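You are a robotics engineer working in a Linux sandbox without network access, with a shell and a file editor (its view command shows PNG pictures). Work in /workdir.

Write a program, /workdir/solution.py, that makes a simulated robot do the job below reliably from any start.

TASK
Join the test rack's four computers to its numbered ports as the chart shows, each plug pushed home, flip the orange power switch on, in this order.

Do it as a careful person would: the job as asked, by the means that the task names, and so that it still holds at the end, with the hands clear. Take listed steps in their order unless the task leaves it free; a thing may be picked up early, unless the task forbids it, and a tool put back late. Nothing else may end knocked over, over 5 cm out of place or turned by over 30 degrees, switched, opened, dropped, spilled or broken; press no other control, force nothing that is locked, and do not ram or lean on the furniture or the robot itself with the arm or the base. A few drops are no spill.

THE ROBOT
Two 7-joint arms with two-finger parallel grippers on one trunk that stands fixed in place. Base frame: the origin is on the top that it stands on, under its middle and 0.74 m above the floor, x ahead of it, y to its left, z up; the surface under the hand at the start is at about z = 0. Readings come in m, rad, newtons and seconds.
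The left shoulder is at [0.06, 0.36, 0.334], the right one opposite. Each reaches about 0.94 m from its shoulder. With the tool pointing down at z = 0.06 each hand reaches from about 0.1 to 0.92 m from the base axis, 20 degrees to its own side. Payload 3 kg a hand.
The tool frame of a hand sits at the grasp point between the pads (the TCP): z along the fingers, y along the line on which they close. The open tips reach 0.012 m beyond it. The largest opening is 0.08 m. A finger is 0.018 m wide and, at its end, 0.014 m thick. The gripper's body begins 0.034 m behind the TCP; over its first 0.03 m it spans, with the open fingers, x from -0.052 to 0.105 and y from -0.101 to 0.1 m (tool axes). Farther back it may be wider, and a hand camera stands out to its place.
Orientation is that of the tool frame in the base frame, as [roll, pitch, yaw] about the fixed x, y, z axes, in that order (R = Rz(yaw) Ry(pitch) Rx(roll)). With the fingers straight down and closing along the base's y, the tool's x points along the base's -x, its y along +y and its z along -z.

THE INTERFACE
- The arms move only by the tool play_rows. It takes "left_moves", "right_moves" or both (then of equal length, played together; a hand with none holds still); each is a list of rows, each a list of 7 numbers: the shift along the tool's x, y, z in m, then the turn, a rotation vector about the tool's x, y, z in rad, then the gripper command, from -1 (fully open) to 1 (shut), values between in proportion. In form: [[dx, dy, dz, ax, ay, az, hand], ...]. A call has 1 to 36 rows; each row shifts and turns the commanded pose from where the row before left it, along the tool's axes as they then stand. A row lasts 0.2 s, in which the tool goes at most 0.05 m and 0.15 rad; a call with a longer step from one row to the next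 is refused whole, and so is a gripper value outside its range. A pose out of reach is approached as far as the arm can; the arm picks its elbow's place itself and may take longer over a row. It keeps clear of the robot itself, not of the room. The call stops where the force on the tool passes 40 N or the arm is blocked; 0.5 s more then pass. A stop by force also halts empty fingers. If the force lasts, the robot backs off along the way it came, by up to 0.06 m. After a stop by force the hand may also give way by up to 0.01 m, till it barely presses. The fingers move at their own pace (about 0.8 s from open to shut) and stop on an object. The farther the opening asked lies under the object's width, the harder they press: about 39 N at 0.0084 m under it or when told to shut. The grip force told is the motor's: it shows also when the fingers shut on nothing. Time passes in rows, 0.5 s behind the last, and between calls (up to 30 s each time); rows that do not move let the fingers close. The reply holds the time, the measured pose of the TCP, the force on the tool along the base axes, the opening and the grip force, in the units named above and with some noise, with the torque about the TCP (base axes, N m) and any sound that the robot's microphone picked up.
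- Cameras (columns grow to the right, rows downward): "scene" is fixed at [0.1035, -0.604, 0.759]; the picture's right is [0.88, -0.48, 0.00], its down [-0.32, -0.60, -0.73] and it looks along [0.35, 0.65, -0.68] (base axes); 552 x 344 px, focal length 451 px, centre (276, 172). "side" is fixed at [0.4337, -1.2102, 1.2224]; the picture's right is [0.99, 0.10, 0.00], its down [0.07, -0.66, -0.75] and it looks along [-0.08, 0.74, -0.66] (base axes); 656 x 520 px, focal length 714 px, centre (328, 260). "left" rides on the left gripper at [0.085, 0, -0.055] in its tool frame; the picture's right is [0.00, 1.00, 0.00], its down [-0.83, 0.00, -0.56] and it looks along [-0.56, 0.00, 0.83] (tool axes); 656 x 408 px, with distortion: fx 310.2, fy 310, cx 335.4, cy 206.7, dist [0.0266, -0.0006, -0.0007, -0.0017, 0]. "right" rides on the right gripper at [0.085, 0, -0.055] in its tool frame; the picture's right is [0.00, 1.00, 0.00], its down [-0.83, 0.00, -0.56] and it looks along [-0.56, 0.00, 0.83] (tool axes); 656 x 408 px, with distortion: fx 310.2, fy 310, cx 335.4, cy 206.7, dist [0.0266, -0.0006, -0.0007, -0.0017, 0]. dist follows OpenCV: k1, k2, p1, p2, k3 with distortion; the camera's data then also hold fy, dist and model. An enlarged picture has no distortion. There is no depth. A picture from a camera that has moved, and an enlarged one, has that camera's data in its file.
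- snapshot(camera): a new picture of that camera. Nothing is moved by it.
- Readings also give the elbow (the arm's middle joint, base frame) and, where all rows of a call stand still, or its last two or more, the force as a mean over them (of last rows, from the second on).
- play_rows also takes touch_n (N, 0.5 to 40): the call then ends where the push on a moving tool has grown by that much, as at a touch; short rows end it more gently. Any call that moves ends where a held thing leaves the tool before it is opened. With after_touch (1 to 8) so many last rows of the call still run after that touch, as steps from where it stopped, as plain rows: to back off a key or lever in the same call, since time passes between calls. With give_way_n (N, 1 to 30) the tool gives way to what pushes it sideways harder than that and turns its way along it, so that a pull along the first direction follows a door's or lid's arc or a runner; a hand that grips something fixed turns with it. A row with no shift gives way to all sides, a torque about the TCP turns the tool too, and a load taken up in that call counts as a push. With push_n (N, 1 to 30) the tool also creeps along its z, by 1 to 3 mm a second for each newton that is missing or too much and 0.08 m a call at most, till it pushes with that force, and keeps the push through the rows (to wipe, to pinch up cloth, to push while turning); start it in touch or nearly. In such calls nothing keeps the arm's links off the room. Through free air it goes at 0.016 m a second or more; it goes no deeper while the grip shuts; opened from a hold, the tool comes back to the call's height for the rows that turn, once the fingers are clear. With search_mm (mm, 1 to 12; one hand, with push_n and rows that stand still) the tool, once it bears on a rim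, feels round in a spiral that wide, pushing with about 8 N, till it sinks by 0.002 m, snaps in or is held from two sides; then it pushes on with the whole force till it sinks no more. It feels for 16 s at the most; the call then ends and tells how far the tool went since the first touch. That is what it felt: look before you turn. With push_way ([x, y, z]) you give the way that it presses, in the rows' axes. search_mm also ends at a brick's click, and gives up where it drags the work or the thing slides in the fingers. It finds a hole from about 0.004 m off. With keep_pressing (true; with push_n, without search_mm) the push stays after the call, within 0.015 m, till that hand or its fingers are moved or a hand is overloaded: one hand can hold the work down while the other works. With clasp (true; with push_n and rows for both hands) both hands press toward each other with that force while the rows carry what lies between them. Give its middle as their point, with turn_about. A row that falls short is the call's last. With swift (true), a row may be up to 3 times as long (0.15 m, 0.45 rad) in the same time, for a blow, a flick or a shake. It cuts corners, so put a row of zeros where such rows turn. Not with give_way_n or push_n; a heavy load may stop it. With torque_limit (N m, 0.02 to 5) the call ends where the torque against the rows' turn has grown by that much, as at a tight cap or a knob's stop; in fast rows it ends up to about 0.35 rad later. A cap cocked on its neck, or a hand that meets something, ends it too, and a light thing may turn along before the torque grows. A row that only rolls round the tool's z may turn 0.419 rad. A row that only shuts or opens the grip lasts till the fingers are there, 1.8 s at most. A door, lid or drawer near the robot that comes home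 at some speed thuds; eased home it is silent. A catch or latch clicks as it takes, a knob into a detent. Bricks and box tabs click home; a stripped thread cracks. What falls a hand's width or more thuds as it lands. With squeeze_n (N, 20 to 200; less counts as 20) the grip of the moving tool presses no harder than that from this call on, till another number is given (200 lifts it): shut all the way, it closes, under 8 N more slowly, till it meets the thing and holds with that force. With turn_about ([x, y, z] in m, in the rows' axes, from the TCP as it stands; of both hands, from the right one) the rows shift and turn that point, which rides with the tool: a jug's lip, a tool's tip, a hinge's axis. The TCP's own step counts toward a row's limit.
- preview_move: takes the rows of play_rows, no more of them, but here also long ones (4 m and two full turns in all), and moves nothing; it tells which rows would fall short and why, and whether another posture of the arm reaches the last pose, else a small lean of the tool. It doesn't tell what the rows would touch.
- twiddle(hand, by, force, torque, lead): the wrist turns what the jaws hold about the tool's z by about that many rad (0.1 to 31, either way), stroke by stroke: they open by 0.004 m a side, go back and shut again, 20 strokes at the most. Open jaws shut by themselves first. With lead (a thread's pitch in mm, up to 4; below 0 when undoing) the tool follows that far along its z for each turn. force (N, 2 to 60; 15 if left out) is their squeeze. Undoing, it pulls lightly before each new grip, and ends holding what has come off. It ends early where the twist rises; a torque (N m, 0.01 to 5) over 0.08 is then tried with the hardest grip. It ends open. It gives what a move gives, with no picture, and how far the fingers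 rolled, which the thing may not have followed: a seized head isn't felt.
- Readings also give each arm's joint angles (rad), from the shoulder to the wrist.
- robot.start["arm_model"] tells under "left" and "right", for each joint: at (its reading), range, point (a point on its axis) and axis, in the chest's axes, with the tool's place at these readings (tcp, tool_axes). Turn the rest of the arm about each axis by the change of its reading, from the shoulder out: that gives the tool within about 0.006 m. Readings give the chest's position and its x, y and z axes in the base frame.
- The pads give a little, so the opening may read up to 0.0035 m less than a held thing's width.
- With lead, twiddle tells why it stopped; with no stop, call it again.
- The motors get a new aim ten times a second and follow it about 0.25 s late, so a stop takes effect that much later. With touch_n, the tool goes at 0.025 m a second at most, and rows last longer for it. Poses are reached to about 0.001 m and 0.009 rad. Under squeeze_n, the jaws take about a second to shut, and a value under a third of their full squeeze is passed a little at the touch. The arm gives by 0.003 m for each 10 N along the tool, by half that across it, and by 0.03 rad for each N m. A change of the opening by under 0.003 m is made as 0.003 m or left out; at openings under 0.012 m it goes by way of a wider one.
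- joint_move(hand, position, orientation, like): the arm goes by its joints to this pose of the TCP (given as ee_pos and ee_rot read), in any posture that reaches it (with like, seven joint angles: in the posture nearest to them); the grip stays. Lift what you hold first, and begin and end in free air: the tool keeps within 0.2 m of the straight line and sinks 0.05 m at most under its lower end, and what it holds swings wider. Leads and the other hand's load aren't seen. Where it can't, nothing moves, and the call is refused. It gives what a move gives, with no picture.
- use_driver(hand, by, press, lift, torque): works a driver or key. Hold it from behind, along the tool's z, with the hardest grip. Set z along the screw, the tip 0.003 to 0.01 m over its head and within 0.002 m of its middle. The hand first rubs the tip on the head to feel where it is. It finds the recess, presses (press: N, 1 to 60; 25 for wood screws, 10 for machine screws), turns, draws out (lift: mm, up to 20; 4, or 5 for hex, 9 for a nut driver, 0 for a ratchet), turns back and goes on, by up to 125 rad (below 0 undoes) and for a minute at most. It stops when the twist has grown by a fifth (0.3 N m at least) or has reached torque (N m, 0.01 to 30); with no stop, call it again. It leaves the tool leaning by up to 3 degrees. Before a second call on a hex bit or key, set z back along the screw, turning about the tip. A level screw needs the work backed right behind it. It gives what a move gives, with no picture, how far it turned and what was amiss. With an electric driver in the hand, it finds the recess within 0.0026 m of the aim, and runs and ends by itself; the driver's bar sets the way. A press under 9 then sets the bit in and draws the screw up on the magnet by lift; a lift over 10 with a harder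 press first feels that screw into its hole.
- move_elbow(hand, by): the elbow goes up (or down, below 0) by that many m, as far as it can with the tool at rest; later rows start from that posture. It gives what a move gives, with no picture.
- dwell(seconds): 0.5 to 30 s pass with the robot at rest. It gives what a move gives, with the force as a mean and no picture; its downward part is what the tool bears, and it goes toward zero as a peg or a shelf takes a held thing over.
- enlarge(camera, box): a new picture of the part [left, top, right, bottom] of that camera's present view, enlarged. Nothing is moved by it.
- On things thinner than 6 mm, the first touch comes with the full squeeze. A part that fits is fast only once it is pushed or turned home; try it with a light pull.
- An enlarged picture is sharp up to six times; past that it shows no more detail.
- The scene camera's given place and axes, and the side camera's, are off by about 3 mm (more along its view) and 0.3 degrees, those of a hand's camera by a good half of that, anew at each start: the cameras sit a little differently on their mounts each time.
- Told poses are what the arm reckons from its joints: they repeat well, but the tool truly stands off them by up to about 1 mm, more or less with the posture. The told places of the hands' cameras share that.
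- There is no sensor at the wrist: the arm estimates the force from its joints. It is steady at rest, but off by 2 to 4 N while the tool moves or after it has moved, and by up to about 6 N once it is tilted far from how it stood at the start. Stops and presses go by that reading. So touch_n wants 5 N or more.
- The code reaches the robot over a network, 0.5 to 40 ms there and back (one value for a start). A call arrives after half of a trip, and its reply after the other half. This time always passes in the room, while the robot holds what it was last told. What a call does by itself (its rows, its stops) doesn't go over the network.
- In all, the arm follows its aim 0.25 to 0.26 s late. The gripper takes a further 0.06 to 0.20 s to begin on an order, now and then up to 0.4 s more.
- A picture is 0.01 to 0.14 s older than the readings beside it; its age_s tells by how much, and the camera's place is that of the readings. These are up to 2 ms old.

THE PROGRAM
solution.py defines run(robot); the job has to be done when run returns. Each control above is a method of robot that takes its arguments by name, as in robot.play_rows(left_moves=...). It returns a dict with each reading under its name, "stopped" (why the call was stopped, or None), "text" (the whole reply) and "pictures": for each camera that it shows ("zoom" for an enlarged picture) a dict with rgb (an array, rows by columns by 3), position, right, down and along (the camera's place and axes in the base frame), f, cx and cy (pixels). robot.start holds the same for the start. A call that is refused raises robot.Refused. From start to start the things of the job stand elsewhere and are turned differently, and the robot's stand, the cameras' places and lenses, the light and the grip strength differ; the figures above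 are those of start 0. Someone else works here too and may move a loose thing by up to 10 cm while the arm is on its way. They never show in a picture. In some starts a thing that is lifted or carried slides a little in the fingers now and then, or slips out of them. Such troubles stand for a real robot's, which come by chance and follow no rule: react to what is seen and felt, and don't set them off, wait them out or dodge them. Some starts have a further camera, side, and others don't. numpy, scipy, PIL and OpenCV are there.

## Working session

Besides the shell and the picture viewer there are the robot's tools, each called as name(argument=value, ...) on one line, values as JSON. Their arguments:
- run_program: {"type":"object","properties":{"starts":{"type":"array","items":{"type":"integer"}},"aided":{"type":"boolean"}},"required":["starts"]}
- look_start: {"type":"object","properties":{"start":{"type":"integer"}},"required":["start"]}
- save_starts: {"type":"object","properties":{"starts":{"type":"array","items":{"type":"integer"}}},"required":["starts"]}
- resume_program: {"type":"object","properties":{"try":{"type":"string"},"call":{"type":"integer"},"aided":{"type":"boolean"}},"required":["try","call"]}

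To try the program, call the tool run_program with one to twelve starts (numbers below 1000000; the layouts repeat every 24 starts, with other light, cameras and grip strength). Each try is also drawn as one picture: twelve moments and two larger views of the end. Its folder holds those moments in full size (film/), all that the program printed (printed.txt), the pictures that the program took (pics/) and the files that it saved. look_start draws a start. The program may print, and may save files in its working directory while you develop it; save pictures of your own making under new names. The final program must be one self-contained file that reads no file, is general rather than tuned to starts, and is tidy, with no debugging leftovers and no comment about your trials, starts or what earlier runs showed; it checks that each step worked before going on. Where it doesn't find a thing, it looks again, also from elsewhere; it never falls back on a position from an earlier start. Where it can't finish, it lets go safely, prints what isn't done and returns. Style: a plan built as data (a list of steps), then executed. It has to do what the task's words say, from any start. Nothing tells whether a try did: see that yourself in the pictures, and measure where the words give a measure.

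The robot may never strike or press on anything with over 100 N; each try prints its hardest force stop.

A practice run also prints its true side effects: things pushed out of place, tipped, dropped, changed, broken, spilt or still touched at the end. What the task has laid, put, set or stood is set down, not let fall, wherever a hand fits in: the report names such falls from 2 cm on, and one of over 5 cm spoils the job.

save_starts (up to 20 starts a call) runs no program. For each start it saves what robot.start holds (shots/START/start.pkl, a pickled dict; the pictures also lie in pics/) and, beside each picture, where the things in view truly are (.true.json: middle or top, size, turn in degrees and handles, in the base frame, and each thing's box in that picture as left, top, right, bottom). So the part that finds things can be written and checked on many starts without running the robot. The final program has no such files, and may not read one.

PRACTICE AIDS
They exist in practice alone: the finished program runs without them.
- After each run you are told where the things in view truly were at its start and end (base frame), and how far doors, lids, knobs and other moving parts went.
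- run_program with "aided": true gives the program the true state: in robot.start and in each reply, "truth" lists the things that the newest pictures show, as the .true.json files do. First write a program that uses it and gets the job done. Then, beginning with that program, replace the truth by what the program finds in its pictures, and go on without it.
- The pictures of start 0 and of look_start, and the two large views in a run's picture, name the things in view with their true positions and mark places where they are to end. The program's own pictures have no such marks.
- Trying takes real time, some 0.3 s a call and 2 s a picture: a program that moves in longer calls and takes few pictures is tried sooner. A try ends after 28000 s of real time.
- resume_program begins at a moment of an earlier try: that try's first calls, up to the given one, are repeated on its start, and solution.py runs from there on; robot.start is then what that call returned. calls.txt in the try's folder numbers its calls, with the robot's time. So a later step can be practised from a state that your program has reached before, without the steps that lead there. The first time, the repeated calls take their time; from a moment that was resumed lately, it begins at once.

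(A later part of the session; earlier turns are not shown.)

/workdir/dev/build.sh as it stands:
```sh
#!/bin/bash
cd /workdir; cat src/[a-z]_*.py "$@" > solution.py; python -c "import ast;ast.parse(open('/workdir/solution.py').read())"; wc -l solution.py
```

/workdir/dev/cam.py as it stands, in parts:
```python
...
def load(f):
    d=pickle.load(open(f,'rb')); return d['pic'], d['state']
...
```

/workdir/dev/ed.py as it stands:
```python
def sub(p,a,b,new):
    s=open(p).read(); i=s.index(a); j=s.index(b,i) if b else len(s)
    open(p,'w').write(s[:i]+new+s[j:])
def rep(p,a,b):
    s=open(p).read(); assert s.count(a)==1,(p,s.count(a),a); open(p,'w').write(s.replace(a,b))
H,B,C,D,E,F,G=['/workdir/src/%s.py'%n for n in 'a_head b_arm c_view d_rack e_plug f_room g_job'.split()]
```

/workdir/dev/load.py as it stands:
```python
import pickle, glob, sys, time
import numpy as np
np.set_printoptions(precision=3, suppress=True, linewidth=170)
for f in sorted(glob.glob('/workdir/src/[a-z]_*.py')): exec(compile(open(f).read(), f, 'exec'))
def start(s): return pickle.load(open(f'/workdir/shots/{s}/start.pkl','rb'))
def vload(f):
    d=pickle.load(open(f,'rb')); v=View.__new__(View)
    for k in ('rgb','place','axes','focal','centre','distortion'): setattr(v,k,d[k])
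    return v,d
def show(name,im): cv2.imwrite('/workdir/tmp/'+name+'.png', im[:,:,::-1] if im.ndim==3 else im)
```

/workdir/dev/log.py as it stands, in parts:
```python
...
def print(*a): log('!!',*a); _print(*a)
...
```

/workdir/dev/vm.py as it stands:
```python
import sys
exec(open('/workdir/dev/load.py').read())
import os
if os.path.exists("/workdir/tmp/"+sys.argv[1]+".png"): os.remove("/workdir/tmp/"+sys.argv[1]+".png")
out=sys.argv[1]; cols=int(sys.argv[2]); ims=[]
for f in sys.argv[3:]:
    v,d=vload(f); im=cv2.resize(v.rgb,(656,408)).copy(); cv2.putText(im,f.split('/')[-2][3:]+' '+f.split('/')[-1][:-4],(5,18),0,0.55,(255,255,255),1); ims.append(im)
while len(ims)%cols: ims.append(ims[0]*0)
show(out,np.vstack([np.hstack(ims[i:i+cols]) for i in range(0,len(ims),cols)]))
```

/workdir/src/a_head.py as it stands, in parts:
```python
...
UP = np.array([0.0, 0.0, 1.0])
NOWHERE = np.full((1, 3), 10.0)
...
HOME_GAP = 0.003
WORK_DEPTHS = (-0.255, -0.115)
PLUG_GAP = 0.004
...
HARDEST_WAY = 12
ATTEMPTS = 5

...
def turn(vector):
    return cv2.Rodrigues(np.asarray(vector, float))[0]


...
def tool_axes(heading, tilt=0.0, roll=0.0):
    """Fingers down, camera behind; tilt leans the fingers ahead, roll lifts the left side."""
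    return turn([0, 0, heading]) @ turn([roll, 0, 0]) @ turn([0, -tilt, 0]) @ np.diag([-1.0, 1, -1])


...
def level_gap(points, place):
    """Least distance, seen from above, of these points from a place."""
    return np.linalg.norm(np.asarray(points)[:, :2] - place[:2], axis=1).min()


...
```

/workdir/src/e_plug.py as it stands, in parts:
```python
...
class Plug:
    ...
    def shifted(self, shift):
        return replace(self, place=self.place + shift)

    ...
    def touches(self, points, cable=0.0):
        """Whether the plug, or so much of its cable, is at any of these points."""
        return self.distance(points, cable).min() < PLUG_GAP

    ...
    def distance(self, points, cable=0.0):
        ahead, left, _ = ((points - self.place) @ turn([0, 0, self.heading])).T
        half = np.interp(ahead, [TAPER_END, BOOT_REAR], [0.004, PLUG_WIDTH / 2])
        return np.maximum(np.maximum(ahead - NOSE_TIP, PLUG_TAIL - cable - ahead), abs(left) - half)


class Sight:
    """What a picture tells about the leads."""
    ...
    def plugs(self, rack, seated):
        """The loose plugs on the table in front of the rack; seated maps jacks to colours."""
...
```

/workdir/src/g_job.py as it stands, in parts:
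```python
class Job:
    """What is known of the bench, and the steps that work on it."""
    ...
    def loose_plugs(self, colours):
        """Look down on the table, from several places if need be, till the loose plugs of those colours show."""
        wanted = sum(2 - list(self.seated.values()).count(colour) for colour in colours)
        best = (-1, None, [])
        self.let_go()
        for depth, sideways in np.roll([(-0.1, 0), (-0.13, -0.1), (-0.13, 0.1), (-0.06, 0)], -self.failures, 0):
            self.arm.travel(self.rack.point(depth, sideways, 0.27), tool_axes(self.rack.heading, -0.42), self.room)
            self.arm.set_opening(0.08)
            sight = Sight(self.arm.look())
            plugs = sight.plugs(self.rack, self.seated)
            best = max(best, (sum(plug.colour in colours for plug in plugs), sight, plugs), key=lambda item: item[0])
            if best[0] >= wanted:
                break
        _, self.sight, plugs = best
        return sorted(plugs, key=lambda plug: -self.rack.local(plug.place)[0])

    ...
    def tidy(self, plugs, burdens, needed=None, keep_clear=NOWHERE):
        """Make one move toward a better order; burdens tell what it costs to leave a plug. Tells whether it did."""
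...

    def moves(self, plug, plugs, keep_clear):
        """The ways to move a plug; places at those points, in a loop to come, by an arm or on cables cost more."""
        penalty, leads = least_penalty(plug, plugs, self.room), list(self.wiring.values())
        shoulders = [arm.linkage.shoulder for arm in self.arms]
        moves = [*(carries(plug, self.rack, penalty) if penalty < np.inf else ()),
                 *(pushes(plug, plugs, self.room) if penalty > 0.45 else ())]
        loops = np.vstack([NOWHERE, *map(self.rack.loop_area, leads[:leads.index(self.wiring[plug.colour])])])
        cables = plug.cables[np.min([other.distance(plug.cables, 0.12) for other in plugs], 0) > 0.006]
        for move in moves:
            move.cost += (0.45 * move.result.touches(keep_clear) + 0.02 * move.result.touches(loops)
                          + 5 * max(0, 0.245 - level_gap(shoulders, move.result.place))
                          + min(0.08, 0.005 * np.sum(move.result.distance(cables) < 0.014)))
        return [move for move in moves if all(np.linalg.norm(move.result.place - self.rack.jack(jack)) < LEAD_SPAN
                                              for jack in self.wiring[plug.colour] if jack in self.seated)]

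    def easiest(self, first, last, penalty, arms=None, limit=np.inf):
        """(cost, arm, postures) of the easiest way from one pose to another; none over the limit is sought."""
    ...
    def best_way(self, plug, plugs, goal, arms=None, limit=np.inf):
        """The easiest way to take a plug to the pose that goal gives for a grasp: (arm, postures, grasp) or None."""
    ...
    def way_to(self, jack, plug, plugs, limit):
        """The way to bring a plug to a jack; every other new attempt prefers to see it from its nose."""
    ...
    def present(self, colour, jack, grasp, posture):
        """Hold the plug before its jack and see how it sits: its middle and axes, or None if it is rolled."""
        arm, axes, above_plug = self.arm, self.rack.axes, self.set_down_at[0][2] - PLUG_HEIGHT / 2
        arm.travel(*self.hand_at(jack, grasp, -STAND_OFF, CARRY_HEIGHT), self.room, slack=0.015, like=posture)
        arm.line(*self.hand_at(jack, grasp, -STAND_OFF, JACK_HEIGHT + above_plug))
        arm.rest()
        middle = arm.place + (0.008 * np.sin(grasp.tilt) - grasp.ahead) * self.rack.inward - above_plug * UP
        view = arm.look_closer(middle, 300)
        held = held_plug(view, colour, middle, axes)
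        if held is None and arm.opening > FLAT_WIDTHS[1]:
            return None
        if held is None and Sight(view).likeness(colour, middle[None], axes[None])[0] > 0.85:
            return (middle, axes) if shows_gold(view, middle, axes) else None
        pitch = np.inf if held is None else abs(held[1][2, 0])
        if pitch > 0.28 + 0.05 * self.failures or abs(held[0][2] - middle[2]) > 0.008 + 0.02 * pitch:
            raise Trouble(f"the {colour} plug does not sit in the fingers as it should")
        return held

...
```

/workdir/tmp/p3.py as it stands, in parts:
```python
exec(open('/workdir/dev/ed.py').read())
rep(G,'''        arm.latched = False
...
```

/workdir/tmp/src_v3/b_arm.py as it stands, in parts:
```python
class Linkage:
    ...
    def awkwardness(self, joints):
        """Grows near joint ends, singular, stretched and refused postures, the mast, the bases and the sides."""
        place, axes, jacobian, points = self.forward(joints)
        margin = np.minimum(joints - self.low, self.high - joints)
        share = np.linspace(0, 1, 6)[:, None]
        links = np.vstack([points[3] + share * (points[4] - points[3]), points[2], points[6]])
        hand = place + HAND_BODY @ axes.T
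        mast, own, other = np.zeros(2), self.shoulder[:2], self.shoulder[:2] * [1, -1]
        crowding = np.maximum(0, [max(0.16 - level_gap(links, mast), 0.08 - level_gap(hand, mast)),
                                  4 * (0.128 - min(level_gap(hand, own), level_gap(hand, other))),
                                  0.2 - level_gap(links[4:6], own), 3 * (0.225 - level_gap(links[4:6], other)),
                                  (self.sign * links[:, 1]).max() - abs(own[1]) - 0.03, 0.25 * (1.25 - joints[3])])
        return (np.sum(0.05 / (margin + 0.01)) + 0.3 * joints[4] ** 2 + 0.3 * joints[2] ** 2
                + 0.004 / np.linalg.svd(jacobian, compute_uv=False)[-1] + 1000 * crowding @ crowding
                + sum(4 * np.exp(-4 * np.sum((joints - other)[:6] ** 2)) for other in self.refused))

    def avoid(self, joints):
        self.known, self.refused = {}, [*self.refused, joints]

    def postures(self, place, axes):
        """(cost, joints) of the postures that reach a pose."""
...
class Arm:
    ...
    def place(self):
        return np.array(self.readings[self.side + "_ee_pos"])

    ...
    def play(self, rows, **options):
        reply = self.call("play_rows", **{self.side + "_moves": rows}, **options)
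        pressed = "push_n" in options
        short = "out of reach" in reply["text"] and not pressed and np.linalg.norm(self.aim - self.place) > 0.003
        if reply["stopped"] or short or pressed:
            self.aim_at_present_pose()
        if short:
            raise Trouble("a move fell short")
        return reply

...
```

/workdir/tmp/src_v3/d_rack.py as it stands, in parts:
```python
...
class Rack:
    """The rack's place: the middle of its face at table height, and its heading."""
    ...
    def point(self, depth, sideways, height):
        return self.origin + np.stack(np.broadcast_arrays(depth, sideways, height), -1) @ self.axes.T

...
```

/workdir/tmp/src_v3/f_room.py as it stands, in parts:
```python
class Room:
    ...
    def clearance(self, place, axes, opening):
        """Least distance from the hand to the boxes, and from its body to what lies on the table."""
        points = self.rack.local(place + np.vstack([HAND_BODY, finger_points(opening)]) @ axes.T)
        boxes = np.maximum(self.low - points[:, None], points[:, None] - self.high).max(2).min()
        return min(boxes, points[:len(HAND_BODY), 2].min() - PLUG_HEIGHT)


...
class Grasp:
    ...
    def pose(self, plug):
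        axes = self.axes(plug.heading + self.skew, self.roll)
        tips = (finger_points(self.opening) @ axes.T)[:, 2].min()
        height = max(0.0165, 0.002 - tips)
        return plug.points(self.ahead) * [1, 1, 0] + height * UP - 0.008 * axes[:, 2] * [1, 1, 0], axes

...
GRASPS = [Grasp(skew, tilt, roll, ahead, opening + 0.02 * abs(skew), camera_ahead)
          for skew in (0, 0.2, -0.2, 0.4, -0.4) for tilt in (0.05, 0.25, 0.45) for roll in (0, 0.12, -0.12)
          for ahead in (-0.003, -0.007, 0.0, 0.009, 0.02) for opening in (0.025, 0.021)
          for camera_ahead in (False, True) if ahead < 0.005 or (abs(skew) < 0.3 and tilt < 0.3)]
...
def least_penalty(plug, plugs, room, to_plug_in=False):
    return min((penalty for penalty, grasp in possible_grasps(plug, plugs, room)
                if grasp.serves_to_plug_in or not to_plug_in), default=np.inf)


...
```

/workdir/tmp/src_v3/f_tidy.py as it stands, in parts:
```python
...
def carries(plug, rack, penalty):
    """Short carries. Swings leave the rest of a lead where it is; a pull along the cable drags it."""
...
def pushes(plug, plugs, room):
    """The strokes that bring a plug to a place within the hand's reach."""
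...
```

View /workdir/tmp/ends.png

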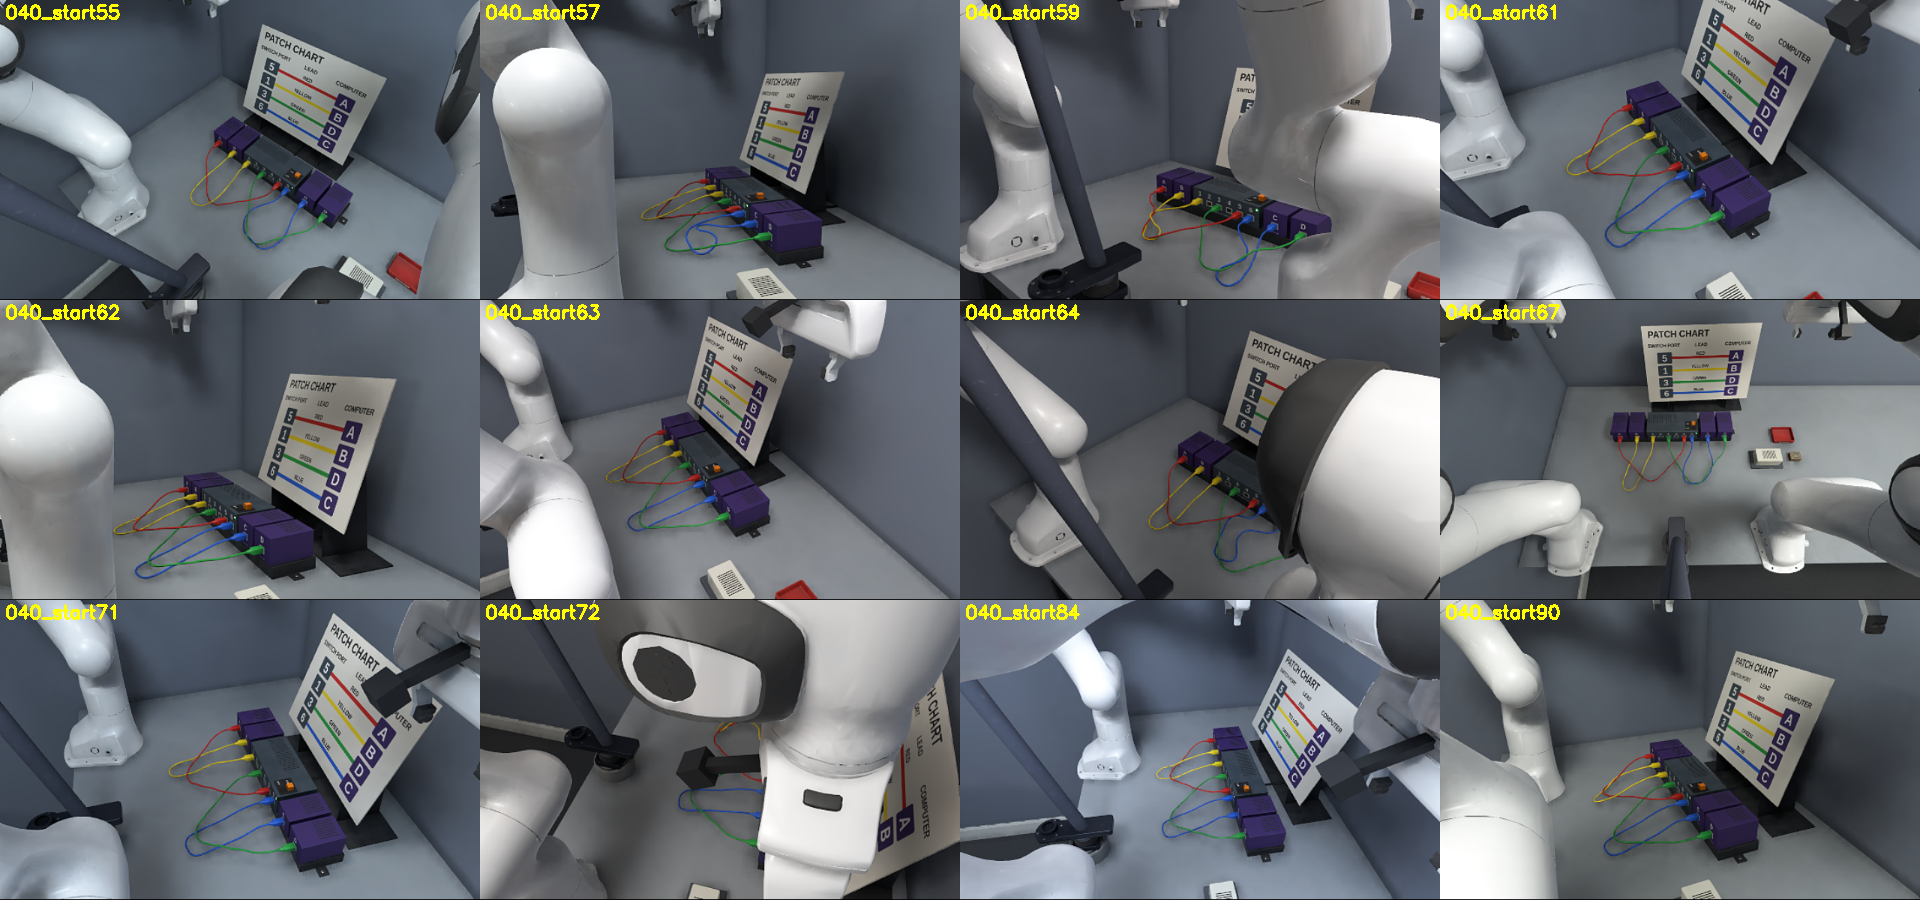

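```bash
cd /workdir; grep -B12 -A6 "^!!" runs/040_start63/log.txt | cut -c1-260; echo ----; grep -B8 -A1 "^!!" runs/040_start57/log.txt | cut -c1-260; echo ----; grep -B10 -A1 "^!!" runs/040_start59/log.txt | cut -c1-220; echo; grep "next_move\|< loose\|> plug_in\|> take" runs/040_start55/log.txt | cut -c1-220 | sed -n 22,50p
```

```text
  355 r play_ 402.8 -64.0 81.3 F -1 -0 -2 w18.3  
  356 r play_ 378.1 -64.3 86.3 F -0 0 -1 w18.3  
> plug_in green 4
  358 r joint 315.1 15.5 270.3 F -0 -0 -2 w18.3 [1.4, -0.1, -0.6, 2.3, 0.3, 1.2, 0.7] 
  359 r play_ 315.3 15.5 270.1 F -0 -1 -2 w79.8  
  PIC v034_loose_plugs b(404,-65,49|0,88) b(404,-131,48|0,89) g(404,-201,49|0,88) g(163,-90,6|101,90) r(404,231,48|0,89) r(190,62,6|-89,90) y(405,95,48|0,89) y(404,161,48|0,89)
< loose_plugs [r(189,64|-90|0.97) g(162,-89|100|0.92)]
> take g(162,-89|100|0.92) right [. .] G(sk0.0 t0.05 r0.00 a-3 o25)
  364 r play_ 315.3 15.5 270.0 F -0 -0 -2 w24.5  
  366 r joint 238.4 -38.3 202.5 F -0 0 -1 w24.5 [0.5, -0.3, 0.5, 2.7, 0.3, 0.9, -0.1] 
  REFUSED r joint_move was refused: it found no way there; nothing moved [ 0.162 -0.092  0.074] [-0.55  0.27  1.39  2.97 -1.2   0.25  0.27]
  REFUSED r joint_move was refused: it found no way there; nothing moved [ 0.162 -0.092  0.074] [-0.53  0.13  1.44  3.01 -0.9   0.12  0.06]
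!! plug the green lead into its port: the arm finds no way to that pose
> plug_in green 4
  368 r joint 284.7 -84.4 269.9 F 0 -0 -2 w24.5 [-0.2, -0.5, 0.9, 2.5, 0.6, 1.4, 0.3] 
  369 r play_ 284.8 -84.4 270.0 F -0 0 -2 w79.9  
  PIC v035_loose_plugs b(404,-65,49|0,88) b(404,-131,48|0,89) g(404,-201,49|0,88) g(163,-90,6|101,90) r(404,231,48|0,89) r(190,62,6|-89,90) y(405,95,48|0,89) y(404,161,48|0,89)
< loose_plugs [r(190,63|-90|0.96) g(162,-90|102|0.95)]
> take g(162,-90|102|0.95) left [. .] G(sk0.0 t0.05 r0.00 a-3 o25 REV)
----
  488 r play_ 315.0 15.0 269.9 F 2 0 -1 w79.8  
  PIC v042_loose_plugs b(405,-65,48|0,89) b(404,-131,48|0,89) g(404,-201,48|0,89) g(161,-93,6|101,90) r(404,231,49|0,88) r(209,76,6|-84,90) y(404,95,48|0,89) y(404,161,49|0,88)
< loose_plugs [r(208,76|-83|0.93) g(160,-93|101|0.94)]
> take g(160,-93|101|0.94) right [. .] G(sk0.0 t0.05 r0.00 a-3 o25)
  492 r play_ 315.0 15.0 269.9 F 2 0 -1 w25.5  
  494 r joint 237.6 -40.3 201.8 F 0 0 -0 w25.5 [0.5, -0.3, 0.5, 2.7, 0.3, 0.9, -0.1] 
  REFUSED r joint_move was refused: it found no way there; nothing moved [ 0.16  -0.097  0.074] [-0.59  0.26  1.42  2.98 -1.2   0.24  0.24]
  REFUSED r joint_move was refused: it found no way there; nothing moved [ 0.16  -0.097  0.074] [-0.6   0.13  1.51  3.03 -0.9   0.12  0.03]
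!! plug the green lead into its port: the arm finds no way to that pose
> plug_in green 4
----
> plug_in green 4
  684 r joint 314.6 65.2 269.9 F -1 2 -1 w17.8 [0.2, 0.1, 0.7, 2.1, 0.3, 1.2, 0.8] 
  686 r play_ 314.7 65.2 269.9 F -1 2 -1 w79.8  
  PIC v057_loose_plugs b(404,-15,48|1,90) b(404,-81,48|0,90) g(404,-151,48|-1,89) g(121,55,6|119,90) r(404,281,48|0,90) r(198,77,6|-112,90) y(404,145,49|0,88) y(404,211,48|0,90)
< loose_plugs [r(199,77|-112|0.96) g(121,55|119|0.93)]
> take g(121,55|119|0.93) right [. .] G(sk0.0 t0.05 r0.00 a-3 o25)
  690 r play_ 314.7 65.2 269.9 F -0 2 -1 w25.2  
  692 r joint 122.2 52.4 74.0 F -2 0 1 w25.2 [1.2, 0.2, 0.2, 2.7, -0.0, 0.2, -0.7] 
  PIC v058_take b(404,-15,48|1,90) b(404,-81,48|0,90) g(404,-151,48|-1,89) g(121,55,6|119,90) r(404,281,48|0,90) r(198,77,6|-112,90) y(404,145,49|0,88) y(404,211,48|0,90)
  694 r play_ 121.8 53.1 49.9 F -2 1 1 w25.2   right hand out of reach, approached as far as the arm can: row 7 (row 7: the arm would meet the robot's body; short by 0.003 m and 0.0 rad)
!! plug the green lead into its port: a move fell short
  696 r play_ 122.3 53.2 74.1 F -3 1 -1 w25.2  
> plug_in green 4
  698 r joint 285.1 -34.9 270.5 F -1 -0 -1 w25.2 [0.9, -0.2, -0.1, 2.5, 0.3, 1.2, 0.7] 
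  699 r play_ 285.2 -34.9 270.4 F -1 -0 -1 w79.4  
  PIC v059_loose_plugs b(404,-15,48|1,90) b(404,-81,48|0,90) g(404,-151,48|-1,89) g(121,55,6|119,90) r(404,281,48|0,90) r(198,77,6|-112,90) y(404,145,49|0,88) y(404,211,48|0,90)
< loose_plugs [r(198,77|-113|0.96) g(121,55|119|0.95)]
> take g(121,55|119|0.95) right [. .] G(sk0.0 t0.05 r0.00 a-3 o25 REV)
  702 r play_ 285.2 -34.9 270.4 F -2 -0 -1 w24.8  
  709 r joint 122.6 51.8 74.3 F -1 2 1 w24.8 [0.5, 0.3, 0.7, 2.7, -0.6, 0.3, -3.4] 
  PIC v060_take b(404,-15,48|1,90) b(404,-81,48|0,90) g(404,-151,48|-1,89) g(121,55,6|119,90) r(404,281,48|0,90) r(198,77,6|-112,90) y(404,145,49|0,88) y(404,211,48|0,90)
  711 r play_ 122.5 52.9 49.8 F -2 0 0 w24.8  
!! plug the green lead into its port: something is in the fingers' way at the green plug
  712 r play_ 122.9 52.3 76.4 F -2 1 -2 w24.8  

< loose_plugs [y(314,94|-107|0.91) b(294,-46|107|0.96) r(291,201|-100|0.96) y(263,72|-104|0.90) r(248,209|-101|0.96) b(237,-58|110|0.96) g(221,35|113|0.94) g(163,7|122|0.93)]
< next_move M(0.07 y(314,94|-107|0.91) -> y(297,100|-113|0.91) stroke)
< loose_plugs [b(294,-46|107|0.96) y(293,93|-114|0.84) r(291,201|-100|0.95) y(263,73|-105|0.92) r(248,209|-100|0.95) b(237,-58|110|0.96) g(221,36|113|0.94) g(163,7|121|0.93)]
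> plug_in yellow 1
< loose_plugs [b(294,-46|107|0.96) y(293,93|-114|0.84) r(291,201|-100|0.95) y(263,72|-106|0.91) r(248,209|-100|0.95) b(237,-58|110|0.97) g(221,36|113|0.94) g(163,7|121|0.93)]
> take y(293,93|-114|0.84) right [. .] G(sk0.0 t0.05 r0.00 a-7 o25 REV)
> plug_in blue 8
< loose_plugs [b(293,-46|107|0.96) r(291,201|-100|0.95) y(280,115|-89|0.85) b(237,-58|110|0.96) r(235,222|-84|0.96) g(221,36|113|0.95) g(162,7|122|0.93)]
< next_move M(0.11 r(291,201|-100|0.95) -> r(297,188|-97|0.95) carry)
> take r(291,201|-100|0.95) right [. .] G(sk0.0 t0.05 r0.12 a-3 o25)
< loose_plugs [r(298,189|-94|0.95) b(293,-46|106|0.97) y(280,115|-90|0.87) b(237,-58|110|0.96) r(235,222|-83|0.96) g(221,36|113|0.95) g(162,7|122|0.93)]
< next_move M(0.10 r(298,189|-94|0.95) -> r(298,201|-94|0.95) carry)
> take r(298,189|-94|0.95) right [. .] G(sk0.0 t0.05 r0.12 a-3 o25)
< loose_plugs [r(299,202|-95|0.95) b(293,-46|107|0.97) y(282,115|-91|0.85) b(237,-59|110|0.96) r(235,221|-83|0.96) g(221,35|113|0.93) g(162,7|122|0.94)]
< next_move M(0.10 r(299,202|-95|0.95) -> r(298,190|-95|0.95) carry)
> take r(299,202|-95|0.95) right [. .] G(sk0.0 t0.05 r0.12 a-3 o25)
< loose_plugs [r(300,191|-94|0.96) b(294,-46|107|0.96) y(282,115|-90|0.85) b(238,-59|110|0.96) r(235,221|-83|0.96) g(221,36|113|0.93) g(163,7|122|0.93)]
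> take b(294,-46|107|0.96) right [. .] G(sk0.0 t0.05 r0.00 a-3 o25)
> plug_in green 9
< loose_plugs [r(299,191|-94|0.95) y(282,115|-90|0.84) b(236,-53|83|0.97) r(235,221|-83|0.96) g(221,35|113|0.94) g(162,7|122|0.93)]
< next_move M(0.10 r(299,191|-94|0.95) -> r(299,179|-94|0.95) carry)
> take r(299,191|-94|0.95) right [. .] G(sk0.0 t0.05 r0.12 a-3 o25)
< loose_plugs [r(301,179|-92|0.95) y(282,115|-90|0.87) b(236,-54|82|0.97) r(233,220|-83|0.96) g(221,35|113|0.95) g(163,7|122|0.93)]
> take g(221,35|113|0.95) right [. .] G(sk0.0 t0.05 r0.00 a-3 o25)
> plug_in red 0
< loose_plugs [r(301,179|-92|0.95) y(282,115|-89|0.84) b(235,-35|88|0.97) r(233,220|-83|0.96) g(190,-30|90|0.93)]
> take r(301,179|-92|0.95) right [. .] G(sk0.0 t0.05 r0.00 a0 o25 REV)
> plug_in yellow 2
< loose_plugs [y(281,119|-81|0.86) b(234,-35|89|0.97) r(226,198|-80|0.96) g(190,-30|90|0.94)]
```

```bash
cd /workdir; grep "next_move\|< loose\|> plug_in\|> take" runs/040_start59/log.txt | cut -c1-200 | tail -42 | head -22; grep "next_move" runs/040_start57/log.txt runs/040_start63/log.txt| cut -c1-200; ls runs/040_start59/v05*; python dev/vm.py m 2 runs/040_start59/v05{2,4,7,8}*.pkl
```

```text
< next_move M(0.53 y(330,145|-95|0.91) -> y(299,151|-105|0.91) stroke)
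< loose_plugs [y(327,145|-96|0.92) b(295,-32|102|0.97) g(204,-26|113|0.93) r(197,139|-117|0.95)]
< next_move M(0.46 y(327,145|-96|0.92) -> y(299,100|-96|0.92) stroke)
< loose_plugs [y(310,123|-100|0.91) b(295,-32|102|0.97) g(204,-27|114|0.93) r(201,125|-112|0.97)]
> take y(310,123|-100|0.91) right [. .] G(sk0.0 t0.05 r0.12 a-3 o25 REV)
> plug_in blue 7
< loose_plugs [b(295,-32|102|0.98) g(204,-26|113|0.93) r(198,77|-112|0.96)]
< next_move M(0.09 g(204,-26|113|0.93) -> g(163,-51|129|0.93) carry)
> take g(204,-26|113|0.93) right [. .] G(sk0.0 t0.05 r0.00 a-3 o25)
< loose_plugs [b(297,-33|100|0.98) r(198,76|-112|0.95) g(164,-52|130|0.93)]
> take b(297,-33|100|0.98) right [. .] G(sk0.0 t0.05 r0.00 a-3 o25)
> plug_in green 4
< loose_plugs [r(199,77|-112|0.96) g(121,55|119|0.93)]
> take g(121,55|119|0.93) right [. .] G(sk0.0 t0.05 r0.00 a-3 o25)
> plug_in green 4
< loose_plugs [r(198,77|-113|0.96) g(121,55|119|0.95)]
> take g(121,55|119|0.95) right [. .] G(sk0.0 t0.05 r0.00 a-3 o25 REV)
> plug_in green 4
< loose_plugs [r(198,77|-112|0.98) g(121,55|119|0.91)]
< next_move M(0.16 g(121,55|119|0.91) -> g(161,34|108|0.91) carry)
> take g(121,55|119|0.91) right [. .] G(sk0.0 t0.05 r0.12 a-3 o25)
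< loose_plugs [r(199,76|-112|0.97) g(158,41|105|0.93)]
runs/040_start57/log.txt:< next_move M(0.09 g(204,-70|103|0.95) -> g(173,-80|114|0.95) carry)
runs/040_start57/log.txt:< next_move M(0.08 g(247,-60|103|0.96) -> g(231,-65|109|0.96) carry)
runs/040_start57/log.txt:< next_move M(0.12 y(311,79|-111|0.94) -> y(251,118|-135|0.94) carry)
runs/040_start57/log.txt:< next_move M(0.21 b(322,-152|118|0.96) -> b(243,-190|145|0.96) carry)
runs/040_start57/log.txt:< next_move M(0.12 g(234,-65|109|0.93) -> g(226,-43|109|0.93) carry)
runs/040_start57/log.txt:< next_move M(0.11 y(352,62|-110|0.94) -> y(300,93|-131|0.94) stroke)
runs/040_start57/log.txt:< next_move M(0.13 b(360,-130|110|0.96) -> b(298,-170|135|0.96) stroke)
runs/040_start57/log.txt:< next_move M(0.10 g(173,-96|96|0.94) -> g(167,-108|98|0.94) carry)
runs/040_start63/log.txt:< next_move M(0.22 b(323,-31|112|0.97) -> b(247,-55|136|0.97) carry)
runs/040_start63/log.txt:< next_move M(0.12 y(332,163|-64|0.95) -> y(260,145|-89|0.95) stroke)
runs/040_start63/log.txt:< next_move M(0.14 b(363,-14|113|0.97) -> b(299,-62|141|0.97) stroke)
runs/040_start63/log.txt:< next_move M(0.14 y(374,165|-63|0.97) -> y(300,146|-89|0.97) stroke)
runs/040_start63/log.txt:< next_move M(0.18 b(280,-42|143|0.98) -> b(292,-27|137|0.98) stroke)
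runs/040_start63/log.txt:< next_move M(0.12 g(239,-109|71|0.94) -> g(166,-101|96|0.94) stroke)
runs/040_start59/v050_take.pkl
runs/040_start59/v051_present.pkl
runs/040_start59/v052_loose_plugs.pkl
runs/040_start59/v053_take.pkl
runs/040_start59/v054_loose_plugs.pkl
runs/040_start59/v055_take.pkl
runs/040_start59/v056_present.pkl
runs/040_start59/v057_loose_plugs.pkl
runs/040_start59/v058_take.pkl
runs/040_start59/v059_loose_plugs.pkl
```

View /workdir/tmp/m.png

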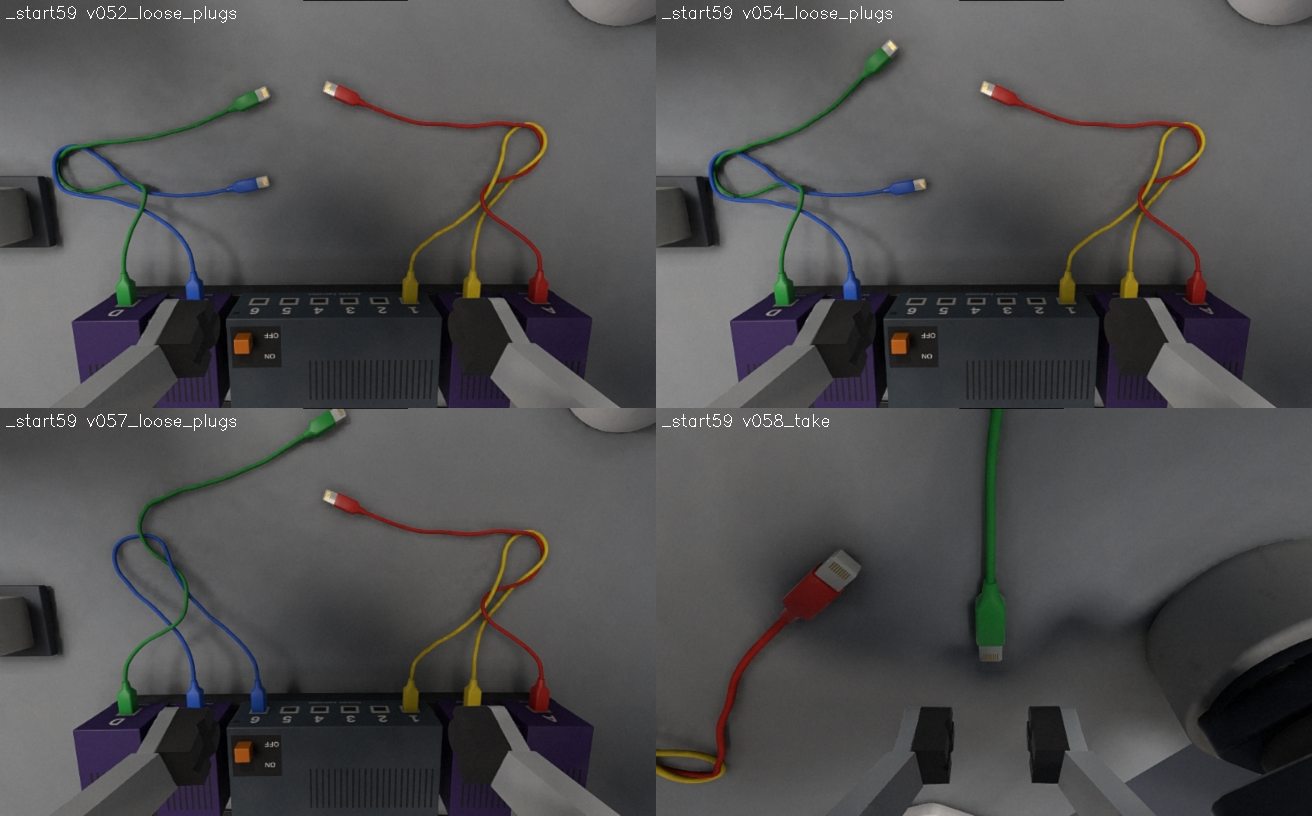

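```bash
cd /workdir; cat > tmp/p4.py <<'E'
exec(open('/workdir/dev/ed.py').read())
rep(B,'''        crowding = np.maximum(0, [max(0.16 - level_gap(links, mast), 0.08 - level_gap(hand, mast)),
''','''        crowding = np.maximum(0, [max(0.16 - level_gap(links, mast), 0.08 - level_gap(hand, mast)),
                                  10 * (0.044 - level_gap(hand, mast)),
''')
rep(B,'''        if short:
            raise''','''        if short:
            self.linkage.avoid(self.joints)
            raise''')
rep(H,"ATTEMPTS = 5","ATTEMPTS = 6")
rep(G,"if pitch > 0.28 + 0.05 * self.failures","if pitch > 0.2 + 0.05 * self.failures")
rep(G,'''        for depth, sideways in np.roll([(-0.1, 0), (-0.13, -0.1), (-0.13, 0.1), (-0.06, 0)], -self.failures, 0):
''','''        for depth, sideways in np.roll(LOOKOUTS, -self.failures, 0):
''')
rep(H,"WORK_DEPTHS =","LOOKOUTS = ((-0.1, 0), (-0.13, -0.1), (-0.13, 0.1), (-0.18, 0), (-0.06, 0))\nWORK_DEPTHS =")
sub(G,'''    def moves(self, plug''','''        return [move for move in moves if all''','''    def moves(self, plug, plugs, keep_clear):
        """The ways to move a plug; barred places, those points, loops to come, the arms and cables cost more."""
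        room, leads, plain = self.room, list(self.wiring.values()), GRASPS[0]
        penalty, shoulders = least_penalty(plug, plugs, room), [arm.linkage.shoulder for arm in self.arms]
        moves = [*(carries(plug, self.rack, penalty) if penalty < np.inf else ()),
                 *(pushes(plug, plugs, room) if penalty > 0.45 or np.hypot(*plug.place[:2]) < 0.15 else ())]
        loops = np.vstack([NOWHERE, *map(self.rack.loop_area, leads[:leads.index(self.wiring[plug.colour])])])
        cables = plug.cables[np.min([other.distance(plug.cables, 0.12) for other in plugs], 0) > 0.006]
        for move in moves:
            move.cost += (0.4 * (room.clearance(*plain.pose(move.result), plain.opening) < 0.008)
                          + 0.45 * move.result.touches(keep_clear) + 0.02 * move.result.touches(loops)
                          + 5 * max(0, 0.245 - level_gap(shoulders, move.result.place))
                          + min(0.08, 0.005 * np.sum(move.result.distance(cables) < 0.014)))
''')
E
python tmp/p4.py; cat > tmp/t_mast.py <<'E'
exec(open('/workdir/dev/load.py').read())
import time
class R:
    start=start(11); Refused=Exception
job=Job(R()); 
for f in ('runs/040_start59/v057_loose_plugs.pkl',):
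    v,d=vload(f); job.rack=Rack(*d['rack']); job.seated=d['seated']; job.wiring={'yellow':(1,2),'blue':(8,7),'green':(9,4),'red':(0,6)}
    ps=Sight(v).plugs(job.rack,job.seated); g=[p for p in ps if p.colour=='green'][0]
    for shift in (0,-0.01,-0.025,-0.04):
        p=g.shifted(np.array([shift,shift/2,0])); pl=[p]+[q for q in ps if q is not g]
        t=time.time(); w=job.way_to(4,p,pl,HARDEST_WAY); print(p.place,w and (w[0].side,w[2]),'%.1f'%(time.time()-t))
        job.push=lambda s:(lambda ways:(print('  push',s.first[0],s.last[0],np.round(ways,1)),min(ways,default=99)<HARDEST_WAY)[1])([job.easiest(*[(a,b@turn(sp*UP)) for a,b in (s.first,s.last)],sp/4)[0] for sp in (0,np.pi)])
        job.carry=lambda a,b,c:(lambda w:(print('  carry',b.place,w and (w[0].side,w[2])),bool(w))[1])(job.best_way(a,c,lambda gr:gr.pose(b),limit=HARDEST_WAY))
        t=time.time(); print(job.tidy(pl,{p:0.5},p),'%.1f'%(time.time()-t))
for y in (0.015,0.065,0.165):
  for dx in (0.415,0.365):
    rack=Rack(np.array([dx,y,0]),0)
    print(dx,y,[[round(min([c for c,_ in a.linkage.postures(rack.point(de,s,0.27),tool_axes(0,-0.42))],default=99),1) for de,s in LOOKOUTS] for a in job.arms])
E
python tmp/t_mast.py
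```

```text
[0.121 0.055 0.006] ('right', Grasp(skew=0.2, tilt=0.25, roll=0.12, ahead=-0.003, opening=0.029, camera_ahead=False)) 2.8
  carry [0.162 0.034 0.006] ('right', Grasp(skew=0.2, tilt=0.45, roll=0, ahead=-0.003, opening=0.029, camera_ahead=False))
True 1.4
[0.111 0.05  0.006] ('right', Grasp(skew=0.4, tilt=0.25, roll=0, ahead=-0.003, opening=0.033, camera_ahead=False)) 3.4
  carry [0.214 0.072 0.006] ('right', Grasp(skew=0, tilt=0.05, roll=0, ahead=-0.003, opening=0.025, camera_ahead=False))
True 0.8
[0.096 0.043 0.006] ('right', Grasp(skew=0.4, tilt=0.25, roll=0, ahead=-0.003, opening=0.033, camera_ahead=False)) 3.4
  carry [0.16  0.039 0.006] ('right', Grasp(skew=0.4, tilt=0.45, roll=0, ahead=-0.003, opening=0.033, camera_ahead=False))
True 1.7
[0.081 0.035 0.006] ('right', Grasp(skew=0.4, tilt=0.45, roll=0, ahead=-0.003, opening=0.033, camera_ahead=True)) 3.4
  carry [0.166 0.045 0.006] ('right', Grasp(skew=0.4, tilt=0.45, roll=0.12, ahead=-0.003, opening=0.033, camera_ahead=False))
True 1.6
0.415 0.015 [[np.float64(0.4), np.float64(0.6), np.float64(0.4), np.float64(0.6), np.float64(0.3)], [np.float64(0.3), np.float64(0.6), np.float64(0.6), np.float64(0.6), np.float64(0.3)]]
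0.365 0.015 [[np.float64(0.7), np.float64(0.6), np.float64(0.7), np.float64(0.7), np.float64(0.4)], [np.float64(0.7), np.float64(1.0), np.float64(0.6), np.float64(1.2), np.float64(0.3)]]
0.415 0.065 [[np.float64(0.4), np.float64(1.0), np.float64(0.3), np.float64(0.6), np.float64(0.3)], [np.float64(0.5), np.float64(0.5), np.float64(0.6), np.float64(0.6), np.float64(0.3)]]
0.365 0.065 [[np.float64(0.9), np.float64(0.6), np.float64(0.4), np.float64(0.7), np.float64(0.6)], [np.float64(0.6), np.float64(0.7), np.float64(0.8), np.float64(2.4), np.float64(0.7)]]
0.415 0.165 [[np.float64(0.3), np.float64(1.0), np.float64(0.3), np.float64(0.4), np.float64(0.3)], [np.float64(0.4), np.float64(1.5), np.float64(1.1), np.float64(0.8), np.float64(0.3)]]
0.365 0.165 [[np.float64(0.3), np.float64(0.6), np.float64(0.3), np.float64(0.5), np.float64(0.3)], [np.float64(0.6), np.float64(0.6), np.float64(2.0), np.float64(2.7), np.float64(0.5)]]
```

```bash
cd /workdir; dev/build.sh dev/log.py; rm -rf tmp/src_v4; cp -r src tmp/src_v4
```

```text
1723 solution.py
```

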